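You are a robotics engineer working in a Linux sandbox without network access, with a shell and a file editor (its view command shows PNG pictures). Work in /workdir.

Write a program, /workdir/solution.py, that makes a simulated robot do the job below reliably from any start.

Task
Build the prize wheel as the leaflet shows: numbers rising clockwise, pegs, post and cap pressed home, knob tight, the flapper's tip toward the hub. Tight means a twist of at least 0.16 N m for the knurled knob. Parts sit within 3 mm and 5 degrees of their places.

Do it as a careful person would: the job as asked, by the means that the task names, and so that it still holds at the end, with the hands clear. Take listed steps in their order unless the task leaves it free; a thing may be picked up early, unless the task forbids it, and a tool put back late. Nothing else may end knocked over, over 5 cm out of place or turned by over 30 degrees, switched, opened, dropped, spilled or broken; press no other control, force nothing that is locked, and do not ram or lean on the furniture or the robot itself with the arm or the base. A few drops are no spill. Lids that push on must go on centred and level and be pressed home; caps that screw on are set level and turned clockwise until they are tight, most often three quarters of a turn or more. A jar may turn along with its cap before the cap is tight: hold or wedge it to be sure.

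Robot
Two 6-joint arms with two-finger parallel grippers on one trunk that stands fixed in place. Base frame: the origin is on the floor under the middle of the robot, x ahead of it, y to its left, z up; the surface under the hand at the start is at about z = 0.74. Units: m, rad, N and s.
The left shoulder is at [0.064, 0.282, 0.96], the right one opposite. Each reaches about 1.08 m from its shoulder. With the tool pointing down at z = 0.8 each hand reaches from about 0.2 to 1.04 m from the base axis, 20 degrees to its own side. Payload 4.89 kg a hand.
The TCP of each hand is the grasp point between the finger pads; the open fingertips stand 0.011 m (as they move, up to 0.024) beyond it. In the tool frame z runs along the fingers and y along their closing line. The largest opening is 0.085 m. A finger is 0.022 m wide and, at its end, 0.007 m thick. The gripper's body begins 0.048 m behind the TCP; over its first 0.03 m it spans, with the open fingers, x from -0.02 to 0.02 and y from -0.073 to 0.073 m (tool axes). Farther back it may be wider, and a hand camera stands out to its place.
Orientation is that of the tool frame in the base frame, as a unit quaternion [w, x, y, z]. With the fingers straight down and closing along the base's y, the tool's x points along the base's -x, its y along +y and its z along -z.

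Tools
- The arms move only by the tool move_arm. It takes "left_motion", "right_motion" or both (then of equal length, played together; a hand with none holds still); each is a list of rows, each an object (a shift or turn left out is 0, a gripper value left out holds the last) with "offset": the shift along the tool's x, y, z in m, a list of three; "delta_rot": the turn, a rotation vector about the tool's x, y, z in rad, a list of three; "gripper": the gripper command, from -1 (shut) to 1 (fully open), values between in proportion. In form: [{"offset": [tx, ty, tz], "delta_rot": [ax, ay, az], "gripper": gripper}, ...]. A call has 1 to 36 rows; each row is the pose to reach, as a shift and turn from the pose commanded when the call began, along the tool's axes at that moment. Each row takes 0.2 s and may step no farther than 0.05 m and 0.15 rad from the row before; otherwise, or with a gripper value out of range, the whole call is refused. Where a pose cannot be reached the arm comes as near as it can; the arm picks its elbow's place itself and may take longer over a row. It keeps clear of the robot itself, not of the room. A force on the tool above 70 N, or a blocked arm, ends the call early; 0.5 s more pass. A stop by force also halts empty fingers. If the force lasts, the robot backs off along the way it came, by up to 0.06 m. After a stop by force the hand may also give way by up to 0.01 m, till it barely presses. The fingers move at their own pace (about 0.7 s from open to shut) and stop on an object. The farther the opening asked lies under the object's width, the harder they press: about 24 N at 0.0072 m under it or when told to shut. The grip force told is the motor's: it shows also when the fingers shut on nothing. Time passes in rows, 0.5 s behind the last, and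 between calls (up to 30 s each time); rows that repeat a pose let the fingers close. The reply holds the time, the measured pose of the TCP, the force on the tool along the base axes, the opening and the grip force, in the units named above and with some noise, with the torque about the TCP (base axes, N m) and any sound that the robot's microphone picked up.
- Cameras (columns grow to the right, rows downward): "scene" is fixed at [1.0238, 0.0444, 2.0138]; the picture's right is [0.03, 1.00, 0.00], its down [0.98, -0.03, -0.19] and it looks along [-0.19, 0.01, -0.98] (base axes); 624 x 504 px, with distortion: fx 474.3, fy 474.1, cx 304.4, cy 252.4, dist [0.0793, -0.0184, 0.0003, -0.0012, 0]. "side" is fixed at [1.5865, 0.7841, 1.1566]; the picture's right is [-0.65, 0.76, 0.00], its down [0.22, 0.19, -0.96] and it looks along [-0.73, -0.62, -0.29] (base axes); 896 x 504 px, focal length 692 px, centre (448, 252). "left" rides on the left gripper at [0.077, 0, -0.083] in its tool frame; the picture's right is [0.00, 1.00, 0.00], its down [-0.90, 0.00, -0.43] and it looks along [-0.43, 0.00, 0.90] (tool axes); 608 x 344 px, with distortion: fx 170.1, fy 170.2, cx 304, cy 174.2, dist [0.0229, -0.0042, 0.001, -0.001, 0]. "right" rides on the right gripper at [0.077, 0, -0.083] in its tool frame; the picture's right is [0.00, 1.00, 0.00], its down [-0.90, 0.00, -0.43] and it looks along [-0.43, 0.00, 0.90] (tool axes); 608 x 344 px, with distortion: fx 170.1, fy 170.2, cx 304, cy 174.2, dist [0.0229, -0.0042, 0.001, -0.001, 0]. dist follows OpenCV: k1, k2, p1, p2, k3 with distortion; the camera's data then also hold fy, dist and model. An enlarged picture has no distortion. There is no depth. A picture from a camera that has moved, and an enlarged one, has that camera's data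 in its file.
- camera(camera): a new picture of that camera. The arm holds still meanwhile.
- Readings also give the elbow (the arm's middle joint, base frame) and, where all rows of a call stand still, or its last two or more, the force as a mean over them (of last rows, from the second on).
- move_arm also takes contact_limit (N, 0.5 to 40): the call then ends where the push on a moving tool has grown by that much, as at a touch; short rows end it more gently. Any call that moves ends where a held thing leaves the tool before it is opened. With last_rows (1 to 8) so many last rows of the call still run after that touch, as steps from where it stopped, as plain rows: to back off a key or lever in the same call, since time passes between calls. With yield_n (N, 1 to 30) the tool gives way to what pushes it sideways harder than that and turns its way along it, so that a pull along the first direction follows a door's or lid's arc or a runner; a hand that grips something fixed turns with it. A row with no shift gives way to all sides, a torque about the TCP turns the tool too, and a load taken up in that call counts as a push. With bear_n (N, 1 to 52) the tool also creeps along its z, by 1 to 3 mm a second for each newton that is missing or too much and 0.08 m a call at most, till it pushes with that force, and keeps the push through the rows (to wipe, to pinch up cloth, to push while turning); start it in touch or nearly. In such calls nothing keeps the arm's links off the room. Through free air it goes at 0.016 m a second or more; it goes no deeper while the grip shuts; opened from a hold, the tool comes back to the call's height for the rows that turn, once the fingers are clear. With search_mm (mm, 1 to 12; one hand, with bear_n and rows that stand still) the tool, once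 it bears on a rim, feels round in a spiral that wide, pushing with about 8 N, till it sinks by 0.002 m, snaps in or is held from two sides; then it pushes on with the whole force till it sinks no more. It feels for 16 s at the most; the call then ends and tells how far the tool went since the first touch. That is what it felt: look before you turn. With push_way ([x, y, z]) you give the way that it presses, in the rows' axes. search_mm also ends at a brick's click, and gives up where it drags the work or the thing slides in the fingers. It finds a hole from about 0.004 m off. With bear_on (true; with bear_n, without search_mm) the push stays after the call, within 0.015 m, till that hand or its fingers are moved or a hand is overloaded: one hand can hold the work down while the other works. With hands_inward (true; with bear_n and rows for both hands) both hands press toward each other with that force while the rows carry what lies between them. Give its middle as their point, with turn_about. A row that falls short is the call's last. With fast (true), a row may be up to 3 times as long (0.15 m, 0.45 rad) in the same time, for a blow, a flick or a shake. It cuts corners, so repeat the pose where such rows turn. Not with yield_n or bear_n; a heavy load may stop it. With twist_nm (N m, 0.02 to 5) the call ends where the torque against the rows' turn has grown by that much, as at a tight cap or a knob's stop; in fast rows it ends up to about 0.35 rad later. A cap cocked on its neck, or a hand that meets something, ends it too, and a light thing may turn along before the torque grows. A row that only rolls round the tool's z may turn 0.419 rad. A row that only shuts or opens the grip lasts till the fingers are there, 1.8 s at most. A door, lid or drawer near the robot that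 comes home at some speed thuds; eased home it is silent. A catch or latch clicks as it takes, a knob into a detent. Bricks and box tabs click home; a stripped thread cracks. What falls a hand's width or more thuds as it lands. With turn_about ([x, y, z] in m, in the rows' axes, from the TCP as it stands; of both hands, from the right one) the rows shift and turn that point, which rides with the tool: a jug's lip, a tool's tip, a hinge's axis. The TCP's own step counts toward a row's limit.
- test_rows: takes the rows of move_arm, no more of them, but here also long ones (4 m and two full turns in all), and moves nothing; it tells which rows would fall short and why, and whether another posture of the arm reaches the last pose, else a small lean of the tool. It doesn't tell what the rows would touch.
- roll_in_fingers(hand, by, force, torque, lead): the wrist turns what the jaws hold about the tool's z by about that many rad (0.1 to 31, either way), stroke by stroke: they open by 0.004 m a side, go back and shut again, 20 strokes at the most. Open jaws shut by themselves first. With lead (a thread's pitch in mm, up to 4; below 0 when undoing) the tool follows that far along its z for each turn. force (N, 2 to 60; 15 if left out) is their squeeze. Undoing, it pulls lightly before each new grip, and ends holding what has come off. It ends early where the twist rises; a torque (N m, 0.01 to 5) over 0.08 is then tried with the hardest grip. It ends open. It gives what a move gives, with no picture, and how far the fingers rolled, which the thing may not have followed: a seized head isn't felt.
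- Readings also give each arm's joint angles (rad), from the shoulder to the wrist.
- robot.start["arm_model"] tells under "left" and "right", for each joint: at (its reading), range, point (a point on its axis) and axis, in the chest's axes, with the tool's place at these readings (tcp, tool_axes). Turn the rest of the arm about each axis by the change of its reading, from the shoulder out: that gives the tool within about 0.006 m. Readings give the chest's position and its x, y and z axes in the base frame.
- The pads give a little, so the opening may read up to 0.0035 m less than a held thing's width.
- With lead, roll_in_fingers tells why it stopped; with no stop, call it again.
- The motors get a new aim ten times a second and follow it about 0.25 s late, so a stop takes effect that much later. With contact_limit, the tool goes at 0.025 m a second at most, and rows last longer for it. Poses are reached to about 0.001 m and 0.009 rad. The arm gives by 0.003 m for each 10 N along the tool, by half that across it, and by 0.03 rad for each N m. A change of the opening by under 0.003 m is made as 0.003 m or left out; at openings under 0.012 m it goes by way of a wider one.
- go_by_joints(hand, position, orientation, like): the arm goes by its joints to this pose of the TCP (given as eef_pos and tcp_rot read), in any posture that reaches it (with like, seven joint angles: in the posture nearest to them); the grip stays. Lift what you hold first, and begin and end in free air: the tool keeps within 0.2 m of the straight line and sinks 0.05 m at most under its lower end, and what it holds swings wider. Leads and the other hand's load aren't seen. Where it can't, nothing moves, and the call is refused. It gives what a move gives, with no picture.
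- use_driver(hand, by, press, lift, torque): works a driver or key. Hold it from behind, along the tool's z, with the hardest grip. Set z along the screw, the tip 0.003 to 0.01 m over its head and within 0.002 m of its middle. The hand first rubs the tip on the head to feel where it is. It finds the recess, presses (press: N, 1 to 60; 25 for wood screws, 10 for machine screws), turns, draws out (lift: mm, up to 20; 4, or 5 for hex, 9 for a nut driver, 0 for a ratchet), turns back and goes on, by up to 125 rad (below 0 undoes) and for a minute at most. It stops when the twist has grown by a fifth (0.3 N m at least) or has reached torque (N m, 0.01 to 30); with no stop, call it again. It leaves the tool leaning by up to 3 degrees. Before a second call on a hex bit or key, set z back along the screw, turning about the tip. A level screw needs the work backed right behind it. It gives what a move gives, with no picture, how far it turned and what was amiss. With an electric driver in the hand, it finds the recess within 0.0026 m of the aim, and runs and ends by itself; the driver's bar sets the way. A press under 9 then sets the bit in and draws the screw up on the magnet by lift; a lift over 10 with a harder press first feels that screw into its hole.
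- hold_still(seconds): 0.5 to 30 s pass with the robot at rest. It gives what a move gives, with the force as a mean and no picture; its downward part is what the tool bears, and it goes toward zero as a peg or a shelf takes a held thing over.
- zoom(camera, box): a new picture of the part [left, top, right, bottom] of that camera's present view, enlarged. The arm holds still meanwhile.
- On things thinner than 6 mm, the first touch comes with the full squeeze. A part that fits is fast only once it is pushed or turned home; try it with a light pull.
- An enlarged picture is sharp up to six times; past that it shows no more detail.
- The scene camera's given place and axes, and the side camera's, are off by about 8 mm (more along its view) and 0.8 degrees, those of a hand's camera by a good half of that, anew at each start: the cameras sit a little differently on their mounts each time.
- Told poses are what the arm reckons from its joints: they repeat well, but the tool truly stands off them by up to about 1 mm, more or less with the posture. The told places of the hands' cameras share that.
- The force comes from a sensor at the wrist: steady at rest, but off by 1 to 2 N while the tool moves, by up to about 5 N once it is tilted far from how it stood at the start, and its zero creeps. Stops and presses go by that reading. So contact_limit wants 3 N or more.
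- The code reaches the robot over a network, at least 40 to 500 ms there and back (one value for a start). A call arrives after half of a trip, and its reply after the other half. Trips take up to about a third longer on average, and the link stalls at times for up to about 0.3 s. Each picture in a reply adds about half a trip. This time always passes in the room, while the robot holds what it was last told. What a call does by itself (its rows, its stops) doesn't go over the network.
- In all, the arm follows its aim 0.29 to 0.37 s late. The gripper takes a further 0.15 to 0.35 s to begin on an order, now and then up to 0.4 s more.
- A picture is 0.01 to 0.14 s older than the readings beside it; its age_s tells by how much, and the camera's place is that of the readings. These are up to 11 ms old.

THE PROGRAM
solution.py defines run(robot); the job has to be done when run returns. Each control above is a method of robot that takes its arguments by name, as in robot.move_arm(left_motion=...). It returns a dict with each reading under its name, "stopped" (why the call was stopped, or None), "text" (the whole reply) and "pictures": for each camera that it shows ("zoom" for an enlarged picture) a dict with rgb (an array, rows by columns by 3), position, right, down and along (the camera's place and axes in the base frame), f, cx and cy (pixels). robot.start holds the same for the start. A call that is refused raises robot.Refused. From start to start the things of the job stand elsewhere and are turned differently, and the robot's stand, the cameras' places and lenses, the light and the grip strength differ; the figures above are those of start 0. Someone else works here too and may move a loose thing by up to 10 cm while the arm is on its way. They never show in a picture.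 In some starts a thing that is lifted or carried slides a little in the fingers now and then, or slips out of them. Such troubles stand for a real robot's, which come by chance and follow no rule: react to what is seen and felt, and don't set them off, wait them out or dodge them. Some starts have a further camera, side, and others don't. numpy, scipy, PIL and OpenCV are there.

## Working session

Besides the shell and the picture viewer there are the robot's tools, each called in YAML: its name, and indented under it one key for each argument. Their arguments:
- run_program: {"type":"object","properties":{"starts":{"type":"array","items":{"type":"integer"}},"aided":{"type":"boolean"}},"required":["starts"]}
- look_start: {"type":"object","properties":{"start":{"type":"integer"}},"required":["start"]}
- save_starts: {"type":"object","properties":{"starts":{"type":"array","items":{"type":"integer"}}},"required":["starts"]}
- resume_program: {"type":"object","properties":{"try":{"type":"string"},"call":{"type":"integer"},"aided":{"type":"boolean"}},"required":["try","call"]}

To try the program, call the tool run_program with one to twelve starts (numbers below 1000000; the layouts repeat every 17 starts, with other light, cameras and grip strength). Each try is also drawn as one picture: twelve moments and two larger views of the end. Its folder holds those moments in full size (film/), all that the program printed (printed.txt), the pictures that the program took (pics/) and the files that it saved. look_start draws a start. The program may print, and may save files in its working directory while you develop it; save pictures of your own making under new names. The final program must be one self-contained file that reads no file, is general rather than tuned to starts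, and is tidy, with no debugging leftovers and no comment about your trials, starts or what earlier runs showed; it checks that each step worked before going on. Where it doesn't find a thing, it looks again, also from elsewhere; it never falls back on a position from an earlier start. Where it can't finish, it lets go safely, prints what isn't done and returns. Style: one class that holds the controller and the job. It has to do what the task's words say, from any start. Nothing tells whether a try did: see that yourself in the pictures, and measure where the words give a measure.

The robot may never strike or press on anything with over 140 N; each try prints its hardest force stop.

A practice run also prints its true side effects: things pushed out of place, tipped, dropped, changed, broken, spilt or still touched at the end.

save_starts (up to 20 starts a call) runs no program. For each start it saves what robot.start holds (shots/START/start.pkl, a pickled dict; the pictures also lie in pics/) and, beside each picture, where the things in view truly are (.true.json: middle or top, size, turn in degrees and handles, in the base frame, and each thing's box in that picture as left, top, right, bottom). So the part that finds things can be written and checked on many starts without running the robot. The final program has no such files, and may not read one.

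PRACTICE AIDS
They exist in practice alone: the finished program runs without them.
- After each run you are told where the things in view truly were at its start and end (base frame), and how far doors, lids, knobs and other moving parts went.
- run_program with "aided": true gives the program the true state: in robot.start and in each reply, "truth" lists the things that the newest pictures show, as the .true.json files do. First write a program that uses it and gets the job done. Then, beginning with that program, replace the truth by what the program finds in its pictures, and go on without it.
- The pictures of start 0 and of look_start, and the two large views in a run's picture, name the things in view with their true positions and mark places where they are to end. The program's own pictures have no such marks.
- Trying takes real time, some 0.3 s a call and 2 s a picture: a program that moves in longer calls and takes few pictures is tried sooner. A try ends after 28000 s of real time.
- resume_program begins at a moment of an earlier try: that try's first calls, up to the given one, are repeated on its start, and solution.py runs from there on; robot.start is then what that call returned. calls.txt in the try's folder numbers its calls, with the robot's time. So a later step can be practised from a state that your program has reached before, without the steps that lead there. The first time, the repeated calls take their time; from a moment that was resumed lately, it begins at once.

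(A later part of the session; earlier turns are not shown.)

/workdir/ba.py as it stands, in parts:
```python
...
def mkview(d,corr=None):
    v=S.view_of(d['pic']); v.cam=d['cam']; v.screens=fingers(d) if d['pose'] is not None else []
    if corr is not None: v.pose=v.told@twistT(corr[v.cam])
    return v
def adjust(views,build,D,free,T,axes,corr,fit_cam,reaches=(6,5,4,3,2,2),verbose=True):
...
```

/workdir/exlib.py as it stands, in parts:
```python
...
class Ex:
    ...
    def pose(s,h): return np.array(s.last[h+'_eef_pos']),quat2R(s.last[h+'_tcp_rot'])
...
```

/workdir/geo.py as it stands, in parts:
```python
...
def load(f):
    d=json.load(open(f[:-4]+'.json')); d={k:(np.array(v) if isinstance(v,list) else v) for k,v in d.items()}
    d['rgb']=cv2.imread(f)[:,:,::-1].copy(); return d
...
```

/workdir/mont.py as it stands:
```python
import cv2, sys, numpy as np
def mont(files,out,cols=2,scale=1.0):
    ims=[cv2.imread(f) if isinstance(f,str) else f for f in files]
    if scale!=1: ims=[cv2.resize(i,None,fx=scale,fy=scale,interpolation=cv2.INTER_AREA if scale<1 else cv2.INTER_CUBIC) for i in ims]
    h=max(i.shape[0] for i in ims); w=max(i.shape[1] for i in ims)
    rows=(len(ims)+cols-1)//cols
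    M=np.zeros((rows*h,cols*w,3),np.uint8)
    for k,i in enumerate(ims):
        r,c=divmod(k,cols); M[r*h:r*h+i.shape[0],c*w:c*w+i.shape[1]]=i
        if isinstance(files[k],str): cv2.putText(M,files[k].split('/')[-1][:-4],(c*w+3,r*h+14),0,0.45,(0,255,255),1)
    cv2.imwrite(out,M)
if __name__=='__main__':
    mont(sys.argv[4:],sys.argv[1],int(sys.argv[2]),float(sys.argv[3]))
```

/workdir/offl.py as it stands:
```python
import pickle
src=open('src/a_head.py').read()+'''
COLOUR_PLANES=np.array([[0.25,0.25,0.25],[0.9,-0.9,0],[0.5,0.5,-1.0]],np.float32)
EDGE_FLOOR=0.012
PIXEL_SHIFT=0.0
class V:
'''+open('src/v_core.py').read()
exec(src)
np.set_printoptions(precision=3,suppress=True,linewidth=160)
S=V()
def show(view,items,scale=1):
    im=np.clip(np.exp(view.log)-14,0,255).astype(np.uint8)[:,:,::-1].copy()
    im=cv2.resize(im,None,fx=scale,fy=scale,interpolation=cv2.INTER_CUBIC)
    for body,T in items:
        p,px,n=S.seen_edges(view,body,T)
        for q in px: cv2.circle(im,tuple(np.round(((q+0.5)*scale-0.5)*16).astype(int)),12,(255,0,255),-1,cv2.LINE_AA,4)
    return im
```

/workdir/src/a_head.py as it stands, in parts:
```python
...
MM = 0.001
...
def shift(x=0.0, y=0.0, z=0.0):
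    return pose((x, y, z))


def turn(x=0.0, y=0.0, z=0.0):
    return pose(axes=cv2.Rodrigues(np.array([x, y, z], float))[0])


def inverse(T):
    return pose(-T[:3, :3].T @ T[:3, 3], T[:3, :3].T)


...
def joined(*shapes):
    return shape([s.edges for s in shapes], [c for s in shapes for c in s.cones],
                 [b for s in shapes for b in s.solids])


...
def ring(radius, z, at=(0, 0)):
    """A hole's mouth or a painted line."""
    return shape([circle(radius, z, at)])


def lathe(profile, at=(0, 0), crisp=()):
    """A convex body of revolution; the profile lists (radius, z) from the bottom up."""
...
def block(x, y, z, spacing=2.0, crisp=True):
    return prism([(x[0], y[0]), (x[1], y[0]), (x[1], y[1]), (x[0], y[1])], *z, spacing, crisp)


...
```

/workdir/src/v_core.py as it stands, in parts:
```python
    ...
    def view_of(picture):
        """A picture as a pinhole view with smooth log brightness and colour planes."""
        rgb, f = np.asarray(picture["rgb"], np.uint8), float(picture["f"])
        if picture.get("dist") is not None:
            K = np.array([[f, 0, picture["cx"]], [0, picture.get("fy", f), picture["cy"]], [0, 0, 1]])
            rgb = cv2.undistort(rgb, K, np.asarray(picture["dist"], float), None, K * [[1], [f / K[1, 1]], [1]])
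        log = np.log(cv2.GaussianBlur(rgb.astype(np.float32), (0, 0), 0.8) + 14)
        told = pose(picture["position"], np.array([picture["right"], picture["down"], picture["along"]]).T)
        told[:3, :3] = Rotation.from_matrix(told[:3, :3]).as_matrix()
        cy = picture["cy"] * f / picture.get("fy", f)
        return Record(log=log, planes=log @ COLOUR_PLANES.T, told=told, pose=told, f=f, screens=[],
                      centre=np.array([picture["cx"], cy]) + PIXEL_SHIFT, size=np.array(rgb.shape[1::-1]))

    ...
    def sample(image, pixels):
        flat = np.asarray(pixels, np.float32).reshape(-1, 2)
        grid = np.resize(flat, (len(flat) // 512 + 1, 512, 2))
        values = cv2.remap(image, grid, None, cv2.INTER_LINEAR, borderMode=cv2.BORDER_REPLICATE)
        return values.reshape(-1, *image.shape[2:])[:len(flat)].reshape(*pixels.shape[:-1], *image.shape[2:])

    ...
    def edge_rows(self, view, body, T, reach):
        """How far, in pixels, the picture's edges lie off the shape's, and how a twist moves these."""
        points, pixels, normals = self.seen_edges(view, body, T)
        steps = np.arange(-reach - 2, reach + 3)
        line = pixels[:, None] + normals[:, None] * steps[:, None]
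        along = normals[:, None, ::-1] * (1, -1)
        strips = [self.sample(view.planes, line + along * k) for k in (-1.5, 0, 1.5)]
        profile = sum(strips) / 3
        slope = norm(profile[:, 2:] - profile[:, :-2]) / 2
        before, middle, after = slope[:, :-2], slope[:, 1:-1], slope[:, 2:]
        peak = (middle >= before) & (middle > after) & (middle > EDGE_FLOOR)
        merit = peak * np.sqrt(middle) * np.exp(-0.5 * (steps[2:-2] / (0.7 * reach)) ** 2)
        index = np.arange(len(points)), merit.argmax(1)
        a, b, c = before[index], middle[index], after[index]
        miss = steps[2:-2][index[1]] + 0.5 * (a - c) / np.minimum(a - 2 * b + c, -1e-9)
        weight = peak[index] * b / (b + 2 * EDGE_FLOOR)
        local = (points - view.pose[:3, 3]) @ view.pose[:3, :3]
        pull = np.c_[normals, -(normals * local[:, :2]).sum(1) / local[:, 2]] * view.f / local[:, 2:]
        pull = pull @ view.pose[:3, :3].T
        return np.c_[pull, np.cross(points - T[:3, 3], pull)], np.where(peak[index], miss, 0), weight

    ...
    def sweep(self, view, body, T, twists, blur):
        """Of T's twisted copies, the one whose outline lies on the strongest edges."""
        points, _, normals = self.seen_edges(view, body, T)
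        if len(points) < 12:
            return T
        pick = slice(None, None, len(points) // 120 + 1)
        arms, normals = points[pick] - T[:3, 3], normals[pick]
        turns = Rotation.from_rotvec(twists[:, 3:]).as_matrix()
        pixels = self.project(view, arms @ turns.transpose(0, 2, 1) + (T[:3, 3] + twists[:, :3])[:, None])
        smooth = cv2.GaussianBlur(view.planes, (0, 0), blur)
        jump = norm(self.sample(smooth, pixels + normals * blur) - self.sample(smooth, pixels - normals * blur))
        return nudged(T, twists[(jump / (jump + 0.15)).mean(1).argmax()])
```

```bash
cd /workdir; R=$(ls -d runs/*|tail -1); echo $R; grep -E "touch|push|zero|small|contact|stopped|Error|left_force|left_eef|left go \[0\.7[69]" $R/printed.txt | cut -c1-220;  grep "go" $R/printed.txt | awk '{print}' | grep -v "None t" | cut -c1-250
```

```text
runs/005_start0
left go [0.82 0.42 0.74] err [ 0.9 -0.4 23.6] [ 0.002 -0.002  0.   ] F [0.2, -0.1, 1.1] w 0.0 18.1 stopped in row 8 (left hand): the force on the tool changed by as much as was asked; the commanded pose now lies on the r
touch -1 [0.8209, 0.4196, 0.7636] [0.19, -0.01, 0.61] 0.0
push [0.8209, 0.4196, 0.7635] [-0.7, -0.3, 4.5] 0.0
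push [0.8209, 0.4196, 0.7635] [-2.0, -0.2, 8.4] 0.0
left go [0.82 0.42 0.74] err [-0.1  0.2 21.9] [-0.002  0.     0.   ] F [0.2, -0.2, 0.7] w 0.0427 0.1 stopped in row 9 (left hand): the force on the tool changed by as much as was asked; the commanded pose now lies on the
touch 0 [0.8199, 0.4201, 0.7619] [0.34, -0.22, 0.28] 0.0427
push [0.82, 0.4202, 0.7618] [-0.7, 0.2, 3.8] 0.0427
push [0.82, 0.4202, 0.7617] [-1.9, -0.3, 8.1] 0.0432
left go [0.82 0.42 0.74] err [-0.3  0.  10.9] [-0.002  0.002  0.   ] F [0.2, 0.3, 0.8] w 0.0852 0.2 stopped in row 15 (left hand): the force on the tool changed by as much as was asked; the commanded pose now lies on the
touch 1 [0.8197, 0.42, 0.751] [0.2, 0.05, 0.49] 0.0852
push [0.8198, 0.42, 0.7507] [-0.8, 0.2, 3.7] 0.0852
push [0.8198, 0.42, 0.7507] [-2.3, 0.0, 8.1] 0.0857
left go [0.933 0.394 0.76 ] err [ 0.4  0.1 15.3] [ 0.002 -0.002  0.   ] F [0.5, 0.3, 0.7] w 0.0 18.7 stopped in row 10 (left hand): the force on the tool changed by as much as was asked; the commanded pose now lies on th
left_eef_pos: [0.8544, 0.3944, 0.7754]
left_force: [3.5, -0.1, 5.9]
zero [0.8494, 0.3939, 0.8468] [-0.002, 0.0, 1.0, -0.001]
zero [0.8494, 0.3938, 0.8468] [-0.002, 0.0, 1.0, -0.001]
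zero [0.8494, 0.3938, 0.8468] [-0.002, 0.0, 1.0, -0.001]
zero [0.8494, 0.3939, 0.8468] [-0.002, 0.0, 1.0, -0.001]
small [0.8494, 0.3938, 0.8468] [-0.002, 0.0, 1.0, -0.001]
small [0.8494, 0.3939, 0.8469] [-0.002, 0.0, 1.0, -0.001]
small [0.8494, 0.3938, 0.8468] [-0.002, 0.0, 1.0, -0.001]
small [0.8483, 0.394, 0.847] [-0.002, 0.0, 1.0, -0.001]
small [0.8483, 0.394, 0.8469] [-0.002, 0.0, 1.0, -0.001]
small [0.8483, 0.394, 0.8469] [-0.002, 0.0, 1.0, -0.001]
small [0.8483, 0.394, 0.8469] [-0.002, 0.0, 1.0, -0.001]
small [0.8483, 0.394, 0.8469] [-0.002, 0.0, 1.0, -0.001]
left go [0.79  0.115 0.85 ] err [-0.6 -0.3 -1.1] [0.    0.004 0.   ] F [0.7, 0.3, 0.0] w 0.0 19.7 None t 130.2 real 1.8 []
left go [0.79  0.105 0.772] err [-0.1  0.2  0.7] [ 0.002 -0.004  0.   ] F [0.5, 0.1, 0.4] w 0.0 19.6 None t 131.5 real 1.6 []
left go [0.76  0.105 0.772] err [3.6 0.7 2.1] [-0.008 -0.004 -0.004] F [9.5, 2.0, 3.0] w 0.0 19.5 None t 135.6 real 3.2 []
left_eef_pos: [0.7636, 0.1057, 0.7741]
left_force: [9.5, 2.0, 3.0]
left go [0.79  0.105 0.775] err [-3.4 -1.1 -2.8] [0.008 0.006 0.006] F [0.4, -0.2, 0.0] w 0.0 19.9 None t 136.7 real 1.2 []
left go [0.79  0.115 0.95 ] err [-0.6  0.3  0.8] [ 0.002 -0.002 -0.004] F [0.4, -0.3, -0.3] w 0.0 19.2 None t 138.7 real 1.6 []
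left go [0.82 0.42 0.74] err [ 0.9 -0.4 23.6] [ 0.002 -0.002  0.   ] F [0.2, -0.1, 1.1] w 0.0 18.1 stopped in row 8 (left hand): the force on the tool changed by as much as was asked; the commanded pose now lies on the row's line, as far along as the
left go [0.82 0.42 0.74] err [-0.1  0.2 21.9] [-0.002  0.     0.   ] F [0.2, -0.2, 0.7] w 0.0427 0.1 stopped in row 9 (left hand): the force on the tool changed by as much as was asked; the commanded pose now lies on the row's line, as far along as t
left go [0.82 0.42 0.74] err [-0.3  0.  10.9] [-0.002  0.002  0.   ] F [0.2, 0.3, 0.8] w 0.0852 0.2 stopped in row 15 (left hand): the force on the tool changed by as much as was asked; the commanded pose now lies on the row's line, as far along as t
left go [0.933 0.394 0.76 ] err [ 0.4  0.1 15.3] [ 0.002 -0.002  0.   ] F [0.5, 0.3, 0.7] w 0.0 18.7 stopped in row 10 (left hand): the force on the tool changed by as much as was asked; the commanded pose now lies on the row's line, as far along as 
```

```bash
cd /workdir; grep -m1 "stopped in" runs/005_start0/printed.txt; python3 -c "
import pickle, cv2, numpy as np
from mont import mont
L=pickle.load(open('runs/005_start0/metro.pkl','rb'))
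print([(i,d['tag']) for i,d in enumerate(L)])
def grid(d):
    c=d['pic']; im=(255*(c['rgb'][:,:,::-1]/255.)**0.5).astype(np.uint8)
    return im
def ortho(d,axis):
    c=d['pic']; p,R=d['lp']; s=4; 
    a=np.arange(-100*s,100*s)/s/1000; z=np.arange(-150*s,35*s)/s/1000
    if c['f']>3500: a=np.arange(-90*s,90*s)/s/1000; z=np.arange(-90*s,35*s)/s/1000
    A,Z=np.meshgrid(a,z); X=p+A[...,None]*R[:,axis]+Z[...,None]*R[:,2]-c['position']
    u=c['cx']+c['f']*(X@c['right'])/(X@c['along']); v=c['cy']+c['f']*(X@c['down'])/(X@c['along'])
    im=cv2.remap(grid(d),u.astype(np.float32),v.astype(np.float32),cv2.INTER_LINEAR)
    im[::40,:]=im[::40,:]//2+np.array([0,100,0],np.uint8); im[:,::40]=im[:,::40]//2+np.array([0,100,0],np.uint8)
    return im
g=[d for d in L if d['tag']=='gx']; h=[d for d in L if d['tag']=='gy']
print([d['pic']['f'] for d in g+h])
b0=[d for d in L if d['tag']=='b0'][0]['pic']['rgb'];b1=[d for d in L if d['tag']=='b1'][0]['pic']['rgb']
mont([ortho(g[0],1),ortho(g[2],1),ortho(h[1],0),np.hstack([b0[:,150:550,::-1],b1[:,150:550,::-1]])],'view/a.png',2)
"
```

```text
left go [0.82 0.42 0.74] err [ 0.9 -0.4 23.6] [ 0.002 -0.002  0.   ] F [0.2, -0.1, 1.1] w 0.0 18.1 stopped in row 8 (left hand): the force on the tool changed by as much as was asked; the commanded pose now lies on the row's line, as far along as the tool got t 80.2 real 2.4 []
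[(0, 'base'), (1, 'base'), (2, 'base'), (3, 'base'), (4, 'base'), (5, 'base'), (6, 'base'), (7, 'base'), (8, 'base'), (9, 'base'), (10, 'base'), (11, 'socket'), (12, 'socket'), (13, 'socket'), (14, 'spindle'), (15, 'spindle'), (16, 'spindle'), (17, 'post'), (18, 'post'), (19, 'post'), (20, 'gx'), (21, 'pads'), (22, 'gx'), (23, 'pads'), (24, 'gx'), (25, 'pads'), (26, 'gx'), (27, 'pads'), (28, 'gx'), (29, 'gy'), (30, 'gy'), (31, 'b0'), (32, 'b1'), (33, 'pads'), (34, 'base2'), (35, 'base2'), (36, 'base2'), (37, 'base2'), (38, 'base2'), (39, 'base2'), (40, 'base2'), (41, 'base2'), (42, 'base2'), (43, 'base2'), (44, 'base2')]
[4154.2, 4154.2, 4154.2, 4154.2, 1900.6, 4154.2, 1900.6]
```

View /workdir/view/a.png

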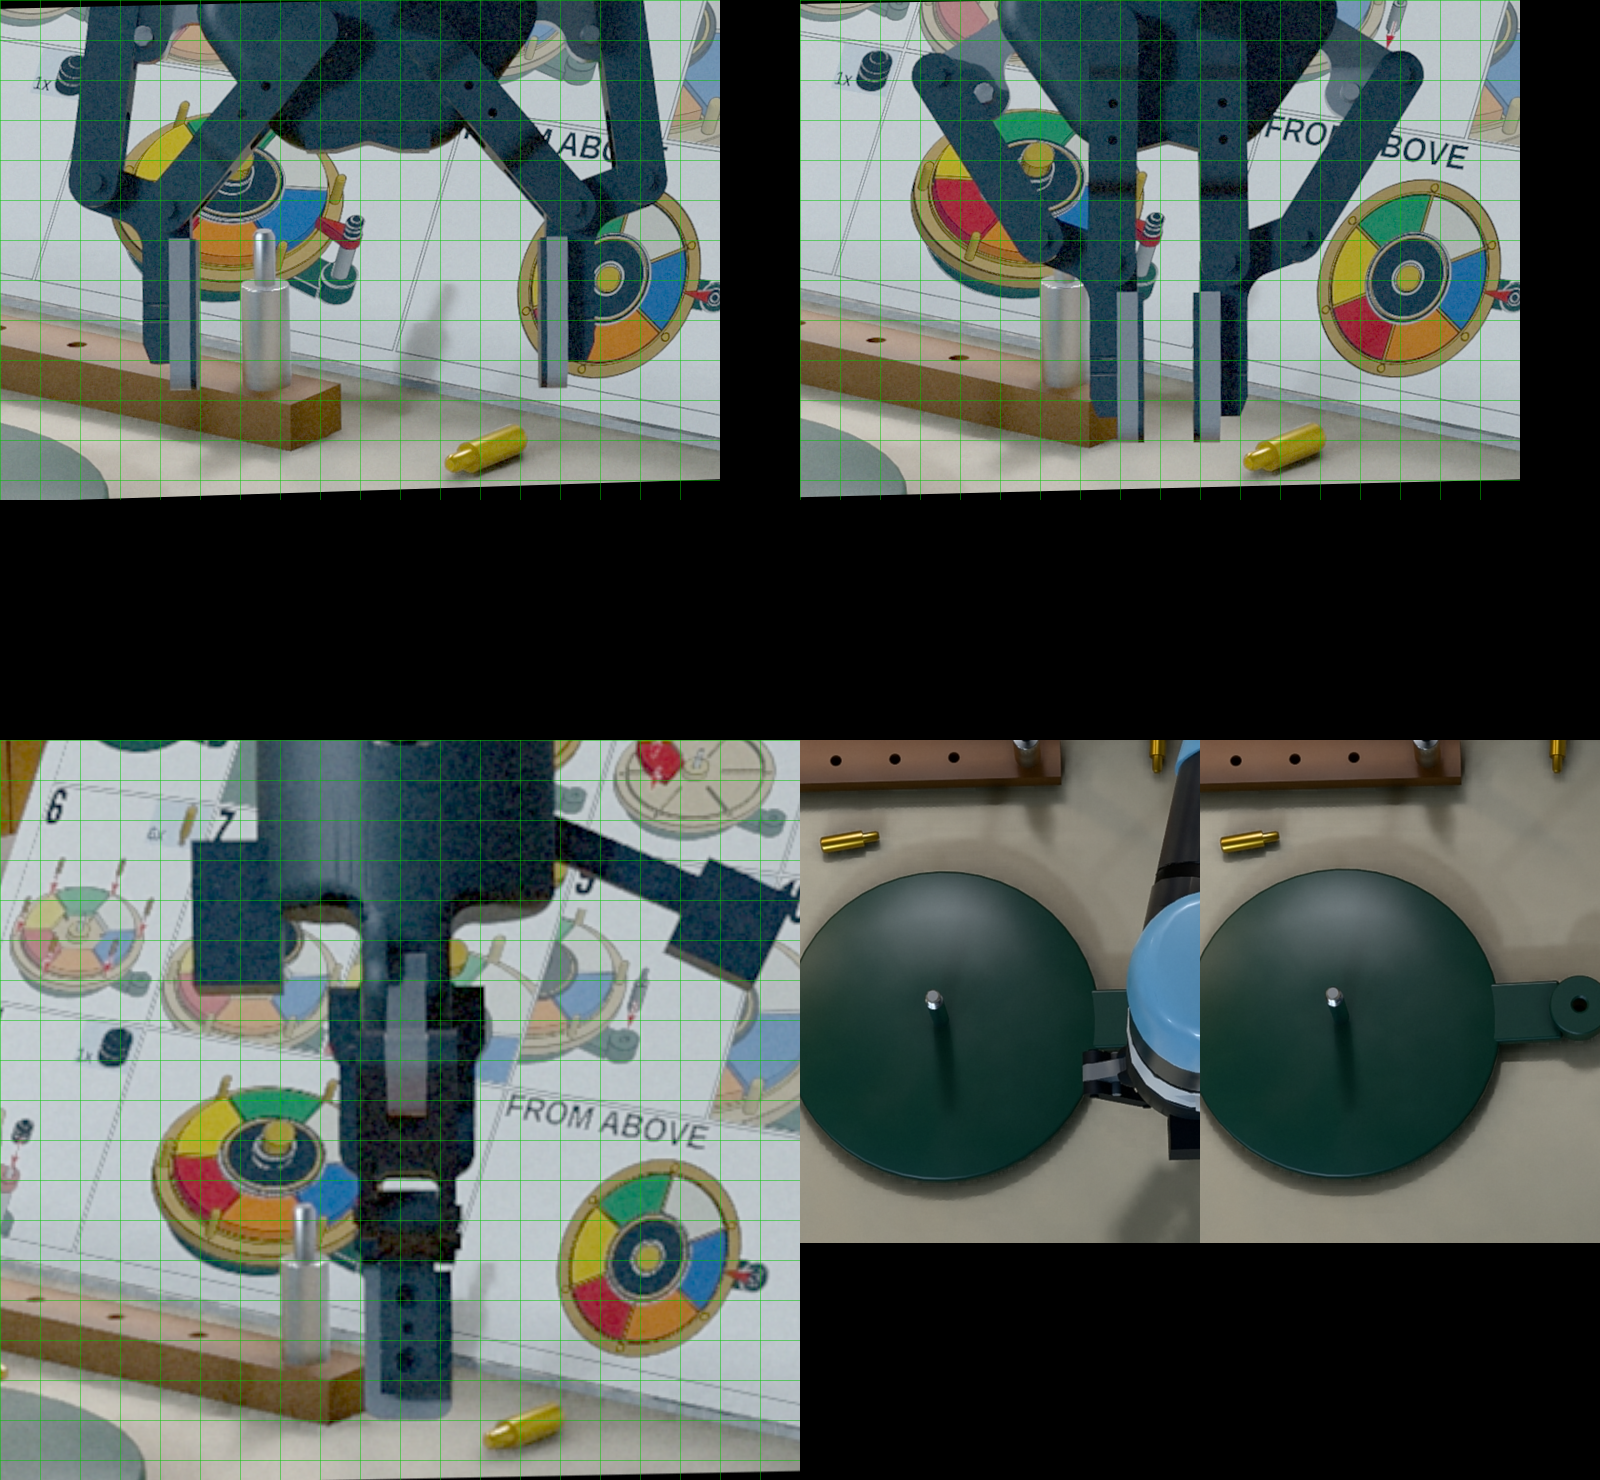

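```bash
cd /workdir; python3 - <<'EOF'
s=open('src/a_head.py').read()
open('src/a_head.py','w').write(s)
EOF
cat > metro3.py <<'EOF'
from ba import *
L=pickle.load(open('runs/004_start0/metro.pkl','rb')); M=pickle.load(open('runs/005_start0/metro.pkl','rb'))
def base(d):
    return joined(lathe([(d['R']-1,0),(d['R'],1),(d['R'],d['h']-2),(d['R']-0.6,d['h']-0.6),(d['R']-2,d['h'])]),
      lathe([(d['rb'],0),(d['rb'],d['hb']-1),(d['rb']-1,d['hb'])],(d['L'],0)), ring(d['rh'],d['hb'],(d['L'],0)),
      block((80,130),(-d['w'],d['w']),(0,d['ha']),crisp=False),
      lathe([(d['rs'],d['h']),(d['rs'],d['hs'])]),lathe([(d['rt'],d['hs']),(d['rt'],d['ht']-1),(d['rt']-1,d['ht'])]))
D=dict(R=95,h=10,rb=17,hb=22,L=142,rh=4.5,w=17,ha=12,rs=5,hs=68,rt=4,ht=80)
if __name__=='__main__':
    corr={'left':np.array([2.5,-1.3,3,-4,2,-2])*MM,'right':np.array([-5,-1.3,5,-4,-2,-2])*MM}
    views=[mkview(d) for d in L+M if d['tag']=='base']
    T=shift(0.7403,-0.0393,0.74)@turn(z=1.571)
    D,T,corr=adjust(views,base,D,['h'],T,[0,1,5],corr,True,(12,8,8,6))
    D,T,corr=adjust(views,base,D,['R','h','rb','hb','L','w','ha'],T,[0,1,5],corr,True,(6,4,3,3,3,3))
    views+=[mkview(d) for d in L+M if d['tag'] in('socket','spindle')]
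    D,T,corr=adjust(views,base,D,['R','h','rb','hb','L','w','ha','rh','ht','rt','rs'],T,[0,1,5],corr,True,(14,12,9,6,4,3,2,2,2,2))
    pickle.dump(corr,open('corr0.pkl','wb'))
    mont([show(views[k],[(base(D),T)]) for k in (-1,-2,-3,-4,-5,-6)],'view/a.png',2)
EOF
time python3 metro3.py
```

```text
{'h': 10.07} [740.282 -39.261 740.   ] [0.    0.    1.571] rms 0.86 offs [0.198 0.211 0.233 0.303 0.26  0.258]
{'left': array([ 2.47 , -0.218,  1.861, -6.617,  2.127,  0.268]), 'right': array([-5.615, -0.658,  3.17 , -9.282, -3.471, -0.413])}
{'R': 94.5, 'h': 9.12, 'rb': 17.08, 'hb': 19.29, 'L': 142.17, 'w': 16.93, 'ha': 9.93} [740.258 -39.298 740.   ] [0.   0.   1.57] rms 0.64 offs [0.176 0.214 0.208 0.313 0.256 0.121]
{'left': array([ 2.539, -0.176,  4.102, -4.403,  1.824, -0.196]), 'right': array([-5.437, -0.394,  5.297, -6.088, -4.289, -0.537])}
{'R': 94.66, 'h': 9.6, 'rb': 17.34, 'hb': 19.69, 'L': 142.06, 'w': 16.89, 'ha': 10.41, 'rh': 3.88, 'ht': 79.89, 'rt': 4.91, 'rs': 4.76} [740.233 -39.256 740.   ] [0.    0.    1.572] rms 0.51 offs [0.184 0.196 0.156 0.279 0.246 0.086]
{'left': array([ 2.373,  0.593,  3.347, -2.625,  2.712, -2.159]), 'right': array([-5.62 ,  0.448,  4.5  , -3.865, -3.241, -2.766])}
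real	0m25.305s
user	0m48.543s
sys	0m0.866s
```

View /workdir/view/a.png

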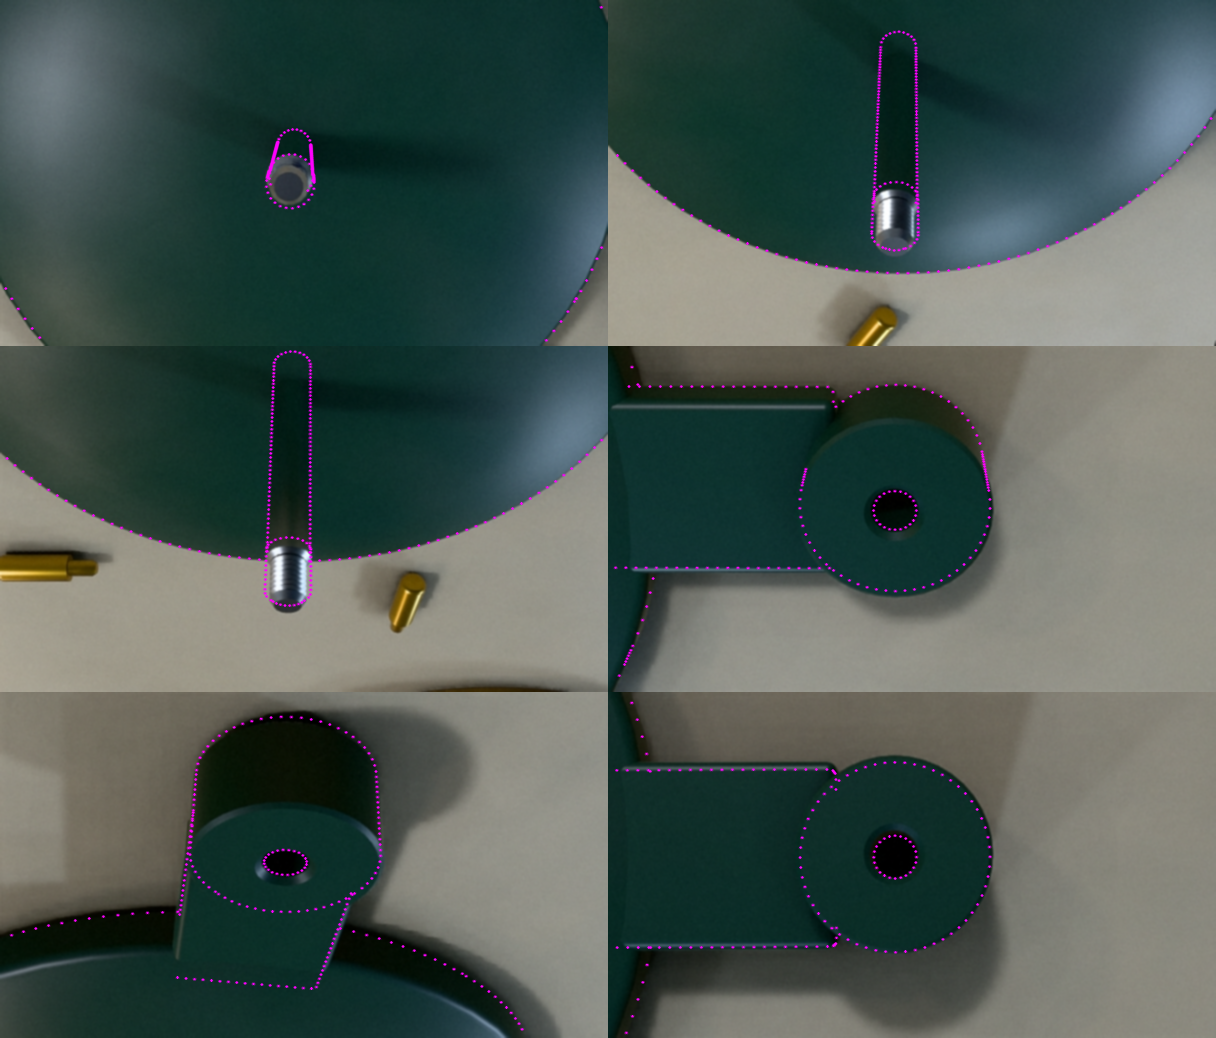

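```bash
cd /workdir; python3 - <<'EOF'
s=open('src/v_core.py').read()
s=s.replace('''log = np.log(cv2.GaussianBlur(rgb.astype(np.float32), (0, 0), 0.8) + 14)''','''rgb = cv2.GaussianBlur(rgb.astype(np.float32), (0, 0), 0.8) + DARK''')
s=s.replace('Record(log=log, planes=log @ COLOUR_PLANES.T, told','Record(rgb=rgb, told')
s=s.replace('''strips = [self.sample(view.planes, line + along * k) for k in (-1.5, 0, 1.5)]
        profile = sum(strips) / 3
''','''profile = sum(self.sample(view.rgb, line + along * k) for k in (-1.5, 0, 1.5))
        profile = profile / profile.mean(1, keepdims=True) @ COLOUR_PLANES.T
''')
s=s.replace("cv2.GaussianBlur(view.planes, (0, 0), blur)","np.log(cv2.GaussianBlur(view.rgb, (0, 0), blur)) @ COLOUR_PLANES.T")
open('src/v_core.py','w').write(s)
s=open('offl.py').read().replace("np.exp(view.log)-14","view.rgb-14").replace("EDGE_FLOOR=","DARK=14\nEDGE_FLOOR=")
open('offl.py','w').write(s)
s=open('metro3.py').read()
s=s.replace("D=dict(R=95,h=10,rb=17,hb=22,L=142,rh=4.5,w=17,ha=12,rs=5,hs=68,rt=4,ht=80)","D=dict(R=95,h=12,rb=18,hb=22,L=142,rh=4.3,w=17,ha=12,rs=5,hs=70,rt=4,ht=82)").replace("d['ht']-1),(d['rt']-1,","d['ht']-1.5),(d['rt']-1.2,").replace("ring(d['rh'],d['hb'],(d['L'],0)),","")
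s=s.replace("(14,12,9,6,4,3,2,2,2,2)","(8,8,6,4,3,3,3,3,2,2,2,2)").replace("'rh',","")
open('metro3.py','w').write(s)
EOF
time python3 metro3.py
```

```text
{'h': 11.26} [740.279 -39.18  740.   ] [0.   0.   1.57] rms 0.76 offs [0.191 0.162 0.101 0.261 0.229 0.144]
{'left': array([ 2.6  ,  0.375,  1.643, -5.17 ,  1.519,  0.441]), 'right': array([-5.385,  0.612,  3.092, -5.031, -4.585, -0.067])}
{'R': 94.96, 'h': 10.08, 'rb': 17.62, 'hb': 20.4, 'L': 142.31, 'w': 17.46, 'ha': 10.8} [740.275 -39.162 740.   ] [0.   0.   1.57] rms 0.51 offs [0.158 0.16  0.086 0.249 0.212 0.093]
{'left': array([ 2.736,  0.456,  2.916, -3.369,  1.108, -0.219]), 'right': array([-5.279,  1.289,  4.354, -0.729, -4.993, -0.975])}
{'R': 94.89, 'h': 10.02, 'rb': 17.65, 'hb': 20.55, 'L': 142.08, 'w': 17.42, 'ha': 10.51, 'ht': 81.63, 'rt': 4.58, 'rs': 4.67} [740.237 -39.137 740.   ] [0.   0.   1.57] rms 0.40 offs [0.168 0.152 0.081 0.227 0.211 0.081]
{'left': array([ 2.506,  0.951,  3.259, -1.449,  2.014, -1.083]), 'right': array([-5.401,  1.778,  4.607,  1.299, -4.313, -1.954])}
real	0m28.379s
user	0m55.405s
sys	0m0.535s
```

View /workdir/view/a.png

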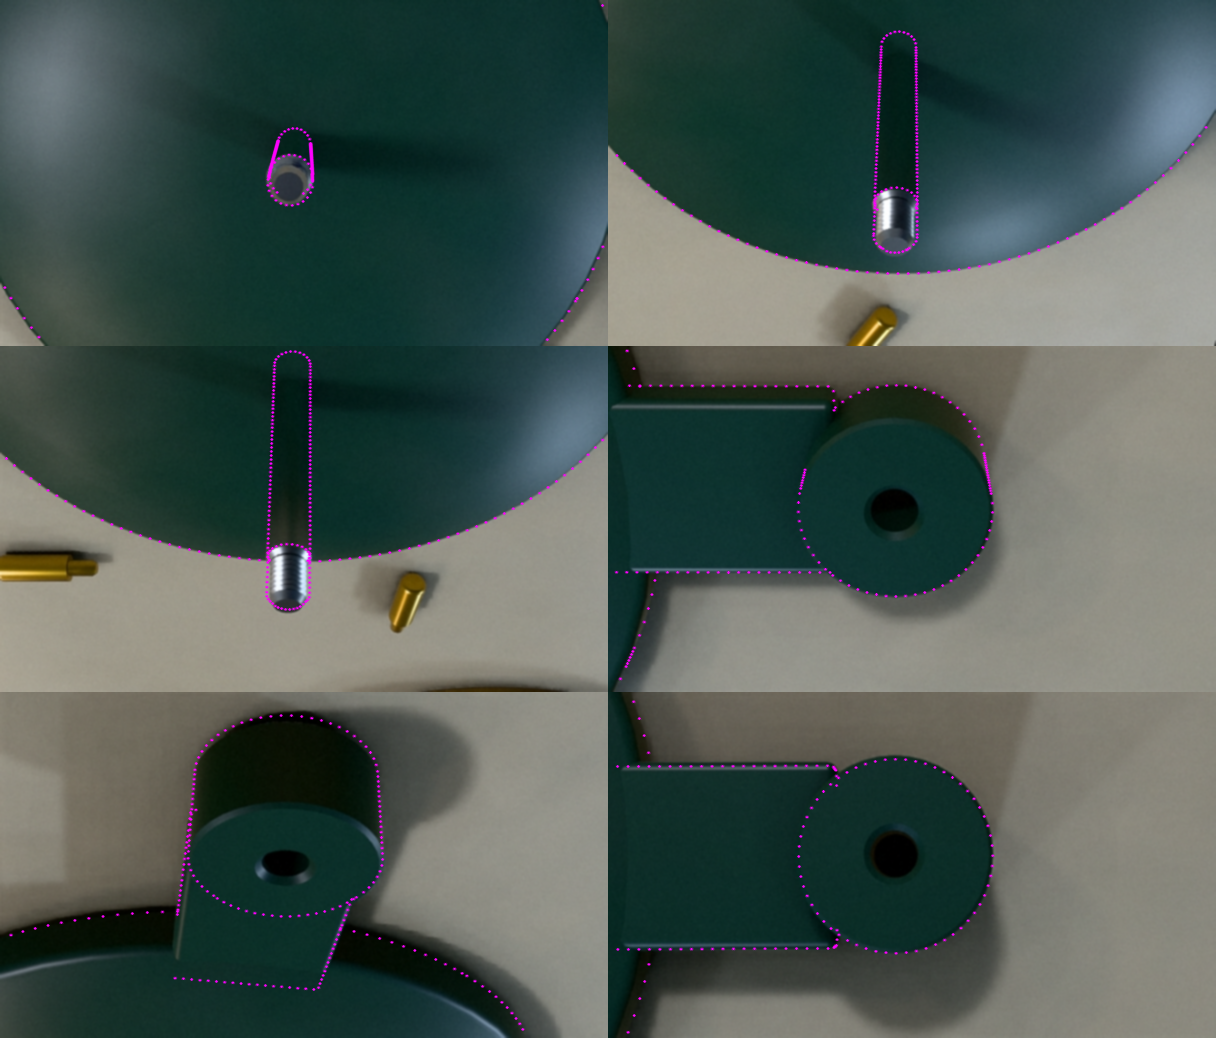

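```bash
cd /workdir; cat > metro4.py <<'EOF'
from ba import *
M=pickle.load(open('runs/005_start0/metro.pkl','rb'))
corr=pickle.load(open('corr0.pkl','rb'))
def tip(w): return -33.3+np.sqrt(57.15**2-(w/2-6.3)**2)
def pads(w):
    t=tip(w)
    return joined(block((-11,11),(w/2,w/2+6.7),(t-37.5,t),1),block((-11,11),(-w/2-6.7,-w/2),(t-37.5,t),1))
ims=[]
for k in (21,25,33,23):
    d=M[k]; v=mkview(d,corr); v.screens=[]
    T=pose(*d['pose']); print(d['w'], (inverse(T)@v.told)[:3,3]*1000)
    ims.append((255*(show(v,[(pads(d['w']*1000),T)],1.5)/255.)**0.7).astype(np.uint8))
mont(ims,'view/a.png',2)
EOF
python3 metro4.py
```

```text
0.0852 [ 76.807   0.146 -82.036]
0.0125 [ 76.811  -0.23  -82.303]
0.0852 [ 76.4   0.2 -83.3]
0.0425 [ 76.784  -0.128 -82.56 ]
```

View /workdir/view/a.png

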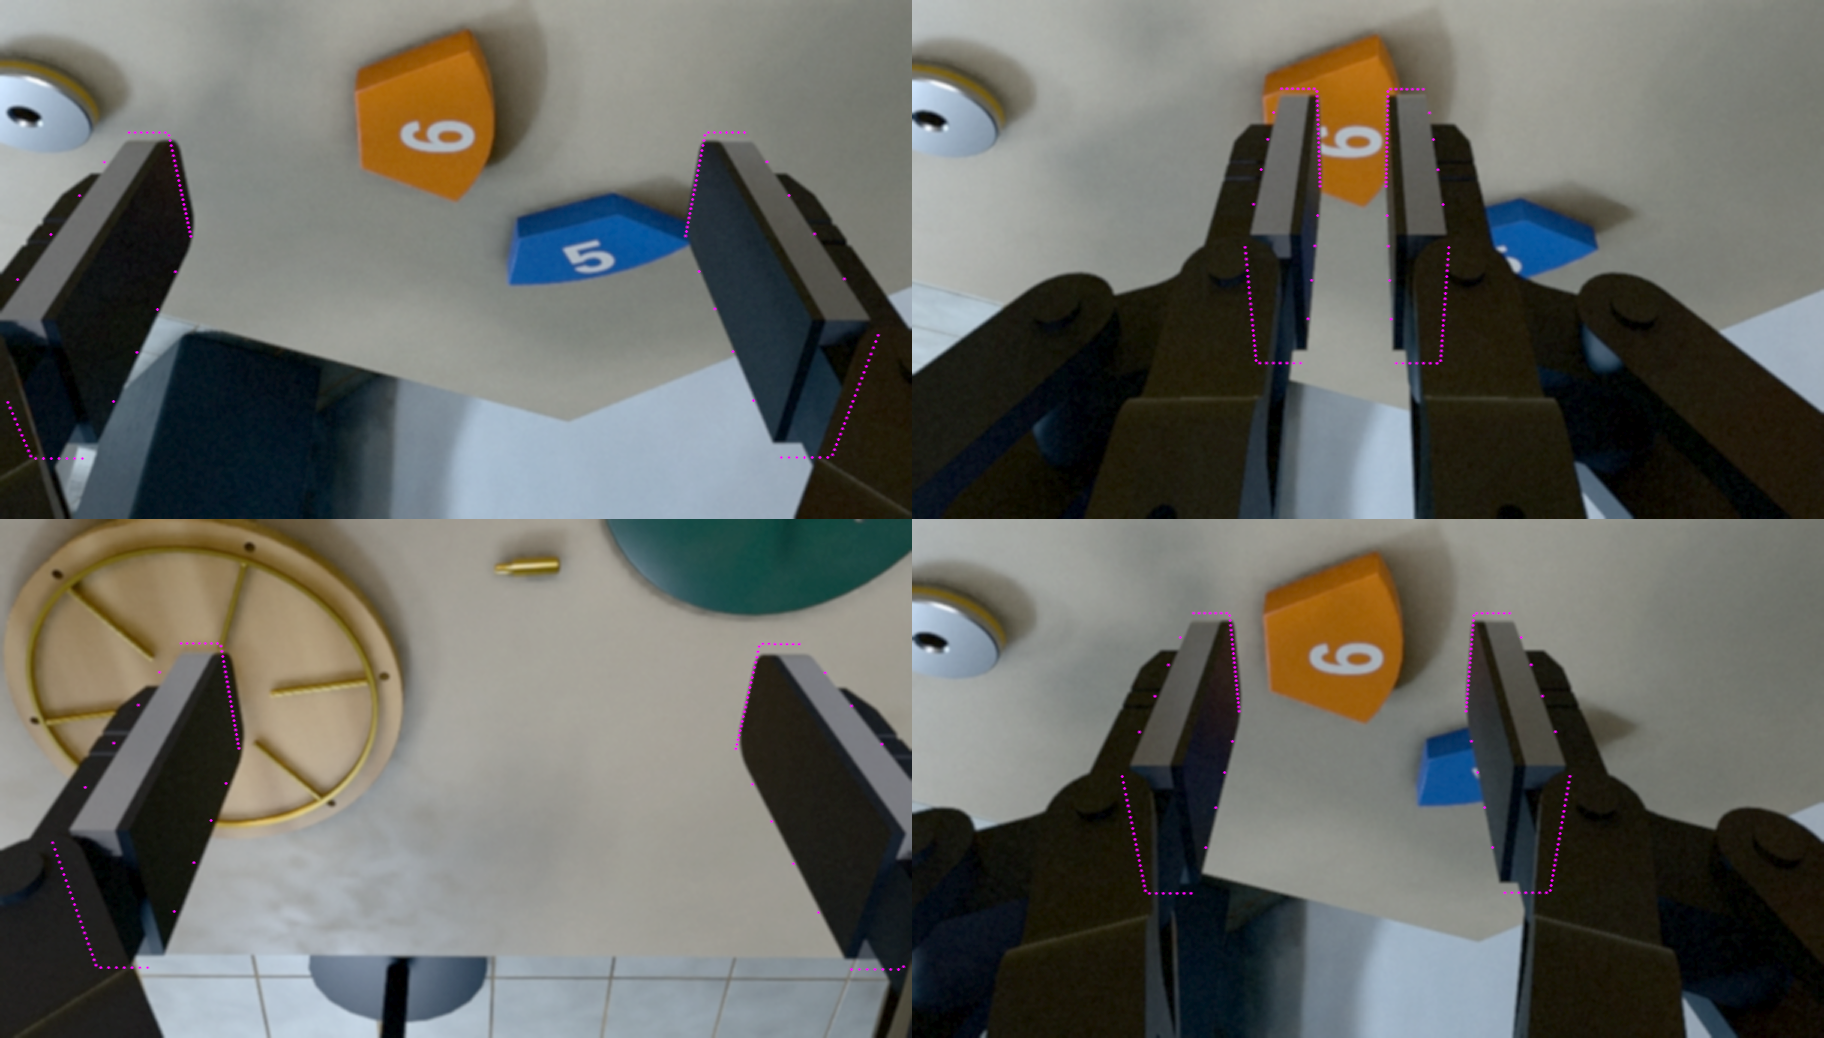

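```bash
cd /workdir; cat > metro5.py <<'EOF'
from ba import *
from scipy.optimize import least_squares
L=pickle.load(open('runs/004_start0/metro.pkl','rb')); M=pickle.load(open('runs/005_start0/metro.pkl','rb'))
# pixel convention from full/zoom pairs
for k in (0,2,4,105,107,155,64):
    a=S.view_of(L[k]['pic']); b=S.view_of(L[k+1]['pic'])
    s=a.f/b.f; W=np.array([[s,0,a.centre[0]-s*b.centre[0]],[0,s,a.centre[1]-s*b.centre[1]]],np.float32)
    ga=a.rgb.mean(2); gb=cv2.GaussianBlur(b.rgb.mean(2),(0,0),1/s*0.9)
    _,W2=cv2.findTransformECC(gb,ga,W.copy(),cv2.MOTION_AFFINE,(3,100,1e-7),None,1)
    c=np.array([304,173,1]); print(k,s,(W2@c-W@c)/(s-1),W2[0,0]/s,W2[1,1]/s)
# dark holes / blobs across views
from metro3 import base,D
import ba
for shiftv in (0,-0.5):
  for h,hb,ha in ((10,20.5,10.5),(12,22,12),(11,21,11)):
    corr={'left':np.array([2.5,0.3,1.5,-4,2,-0])*MM,'right':np.array([-5.4,1,3,-2,-4,-1])*MM}
    views=[mkview(d) for d in L+M if d['tag'] in('base','socket') and d['cam']=='left' and 'dist' not in d['pic']]
    for v in views: v.centre=v.centre+shiftv
    T=shift(0.7403,-0.0392,0.74)@turn(z=1.570)
    print(shiftv,h); adjust(views,base,{**D,'h':h,'hb':hb,'ha':ha,'w':17.5,'ht':83},['R','rb','L','w'],T,[0,1,2,5],corr,True,(8,6,4,3,3,2,2,2))
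EOF
python3 metro5.py
```

```text
0 0.4529960053262317 [0.463 0.617] 0.9997645 0.99939
2 0.45227333156075505 [0.479 0.291] 0.9993981 0.99654925
4 0.4507154213036566 [0.491 0.179] 0.99996537 0.9963174
105 0.5254865616311399 [0.282 0.327] 1.00072 0.9981148
107 0.524191063174114 [0.204 0.496] 0.9998467 0.99799216
155 0.47040929203539816 [0.325 0.484] 0.9996688 0.9984283
64 0.32064090480678603 [0.404 0.333] 1.0014523 1.0025202
0 10
{'R': 94.96, 'rb': 17.8, 'L': 142.06, 'w': 17.45} [740.221 -39.033 740.686] [0.    0.    1.571] rms 0.48 offs [0.106 0.1   0.087 0.142 0.148 0.067]
{'left': array([ 2.561,  0.982,  2.423, -1.804,  1.822, -1.695])}
0 12
{'R': 94.67, 'rb': 17.63, 'L': 142.13, 'w': 17.29} [740.206 -39.022 739.574] [0.    0.    1.571] rms 0.51 offs [0.102 0.125 0.126 0.194 0.141 0.086]
{'left': array([ 2.534,  0.17 ,  2.254, -5.198,  1.963, -2.011])}
0 11
{'R': 94.76, 'rb': 17.74, 'L': 142.07, 'w': 17.42} [740.207 -39.032 740.231] [0.    0.    1.571] rms 0.48 offs [0.103 0.112 0.103 0.16  0.143 0.081]
{'left': array([ 2.586,  0.539,  2.399, -3.632,  1.704, -1.857])}
-0.5 10
{'R': 94.96, 'rb': 17.8, 'L': 141.99, 'w': 17.44} [740.223 -39.023 740.67 ] [0.    0.    1.572] rms 0.48 offs [0.099 0.097 0.086 0.144 0.137 0.065]
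{'left': array([ 2.48 ,  0.961,  2.511, -0.82 ,  1.208, -2.237])}
-0.5 12
{'R': 94.67, 'rb': 17.64, 'L': 142.06, 'w': 17.28} [740.206 -39.017 739.51 ] [0.    0.    1.572] rms 0.51 offs [0.097 0.122 0.115 0.181 0.132 0.083]
{'left': array([ 2.463,  0.12 ,  2.382, -4.244,  1.317, -2.559])}
-0.5 11
{'R': 94.75, 'rb': 17.75, 'L': 141.98, 'w': 17.37} [740.208 -39.018 740.247] [0.    0.    1.572] rms 0.49 offs [0.097 0.108 0.098 0.15  0.134 0.081]
{'left': array([ 2.495,  0.531,  2.469, -2.658,  1.146, -2.537])}
```

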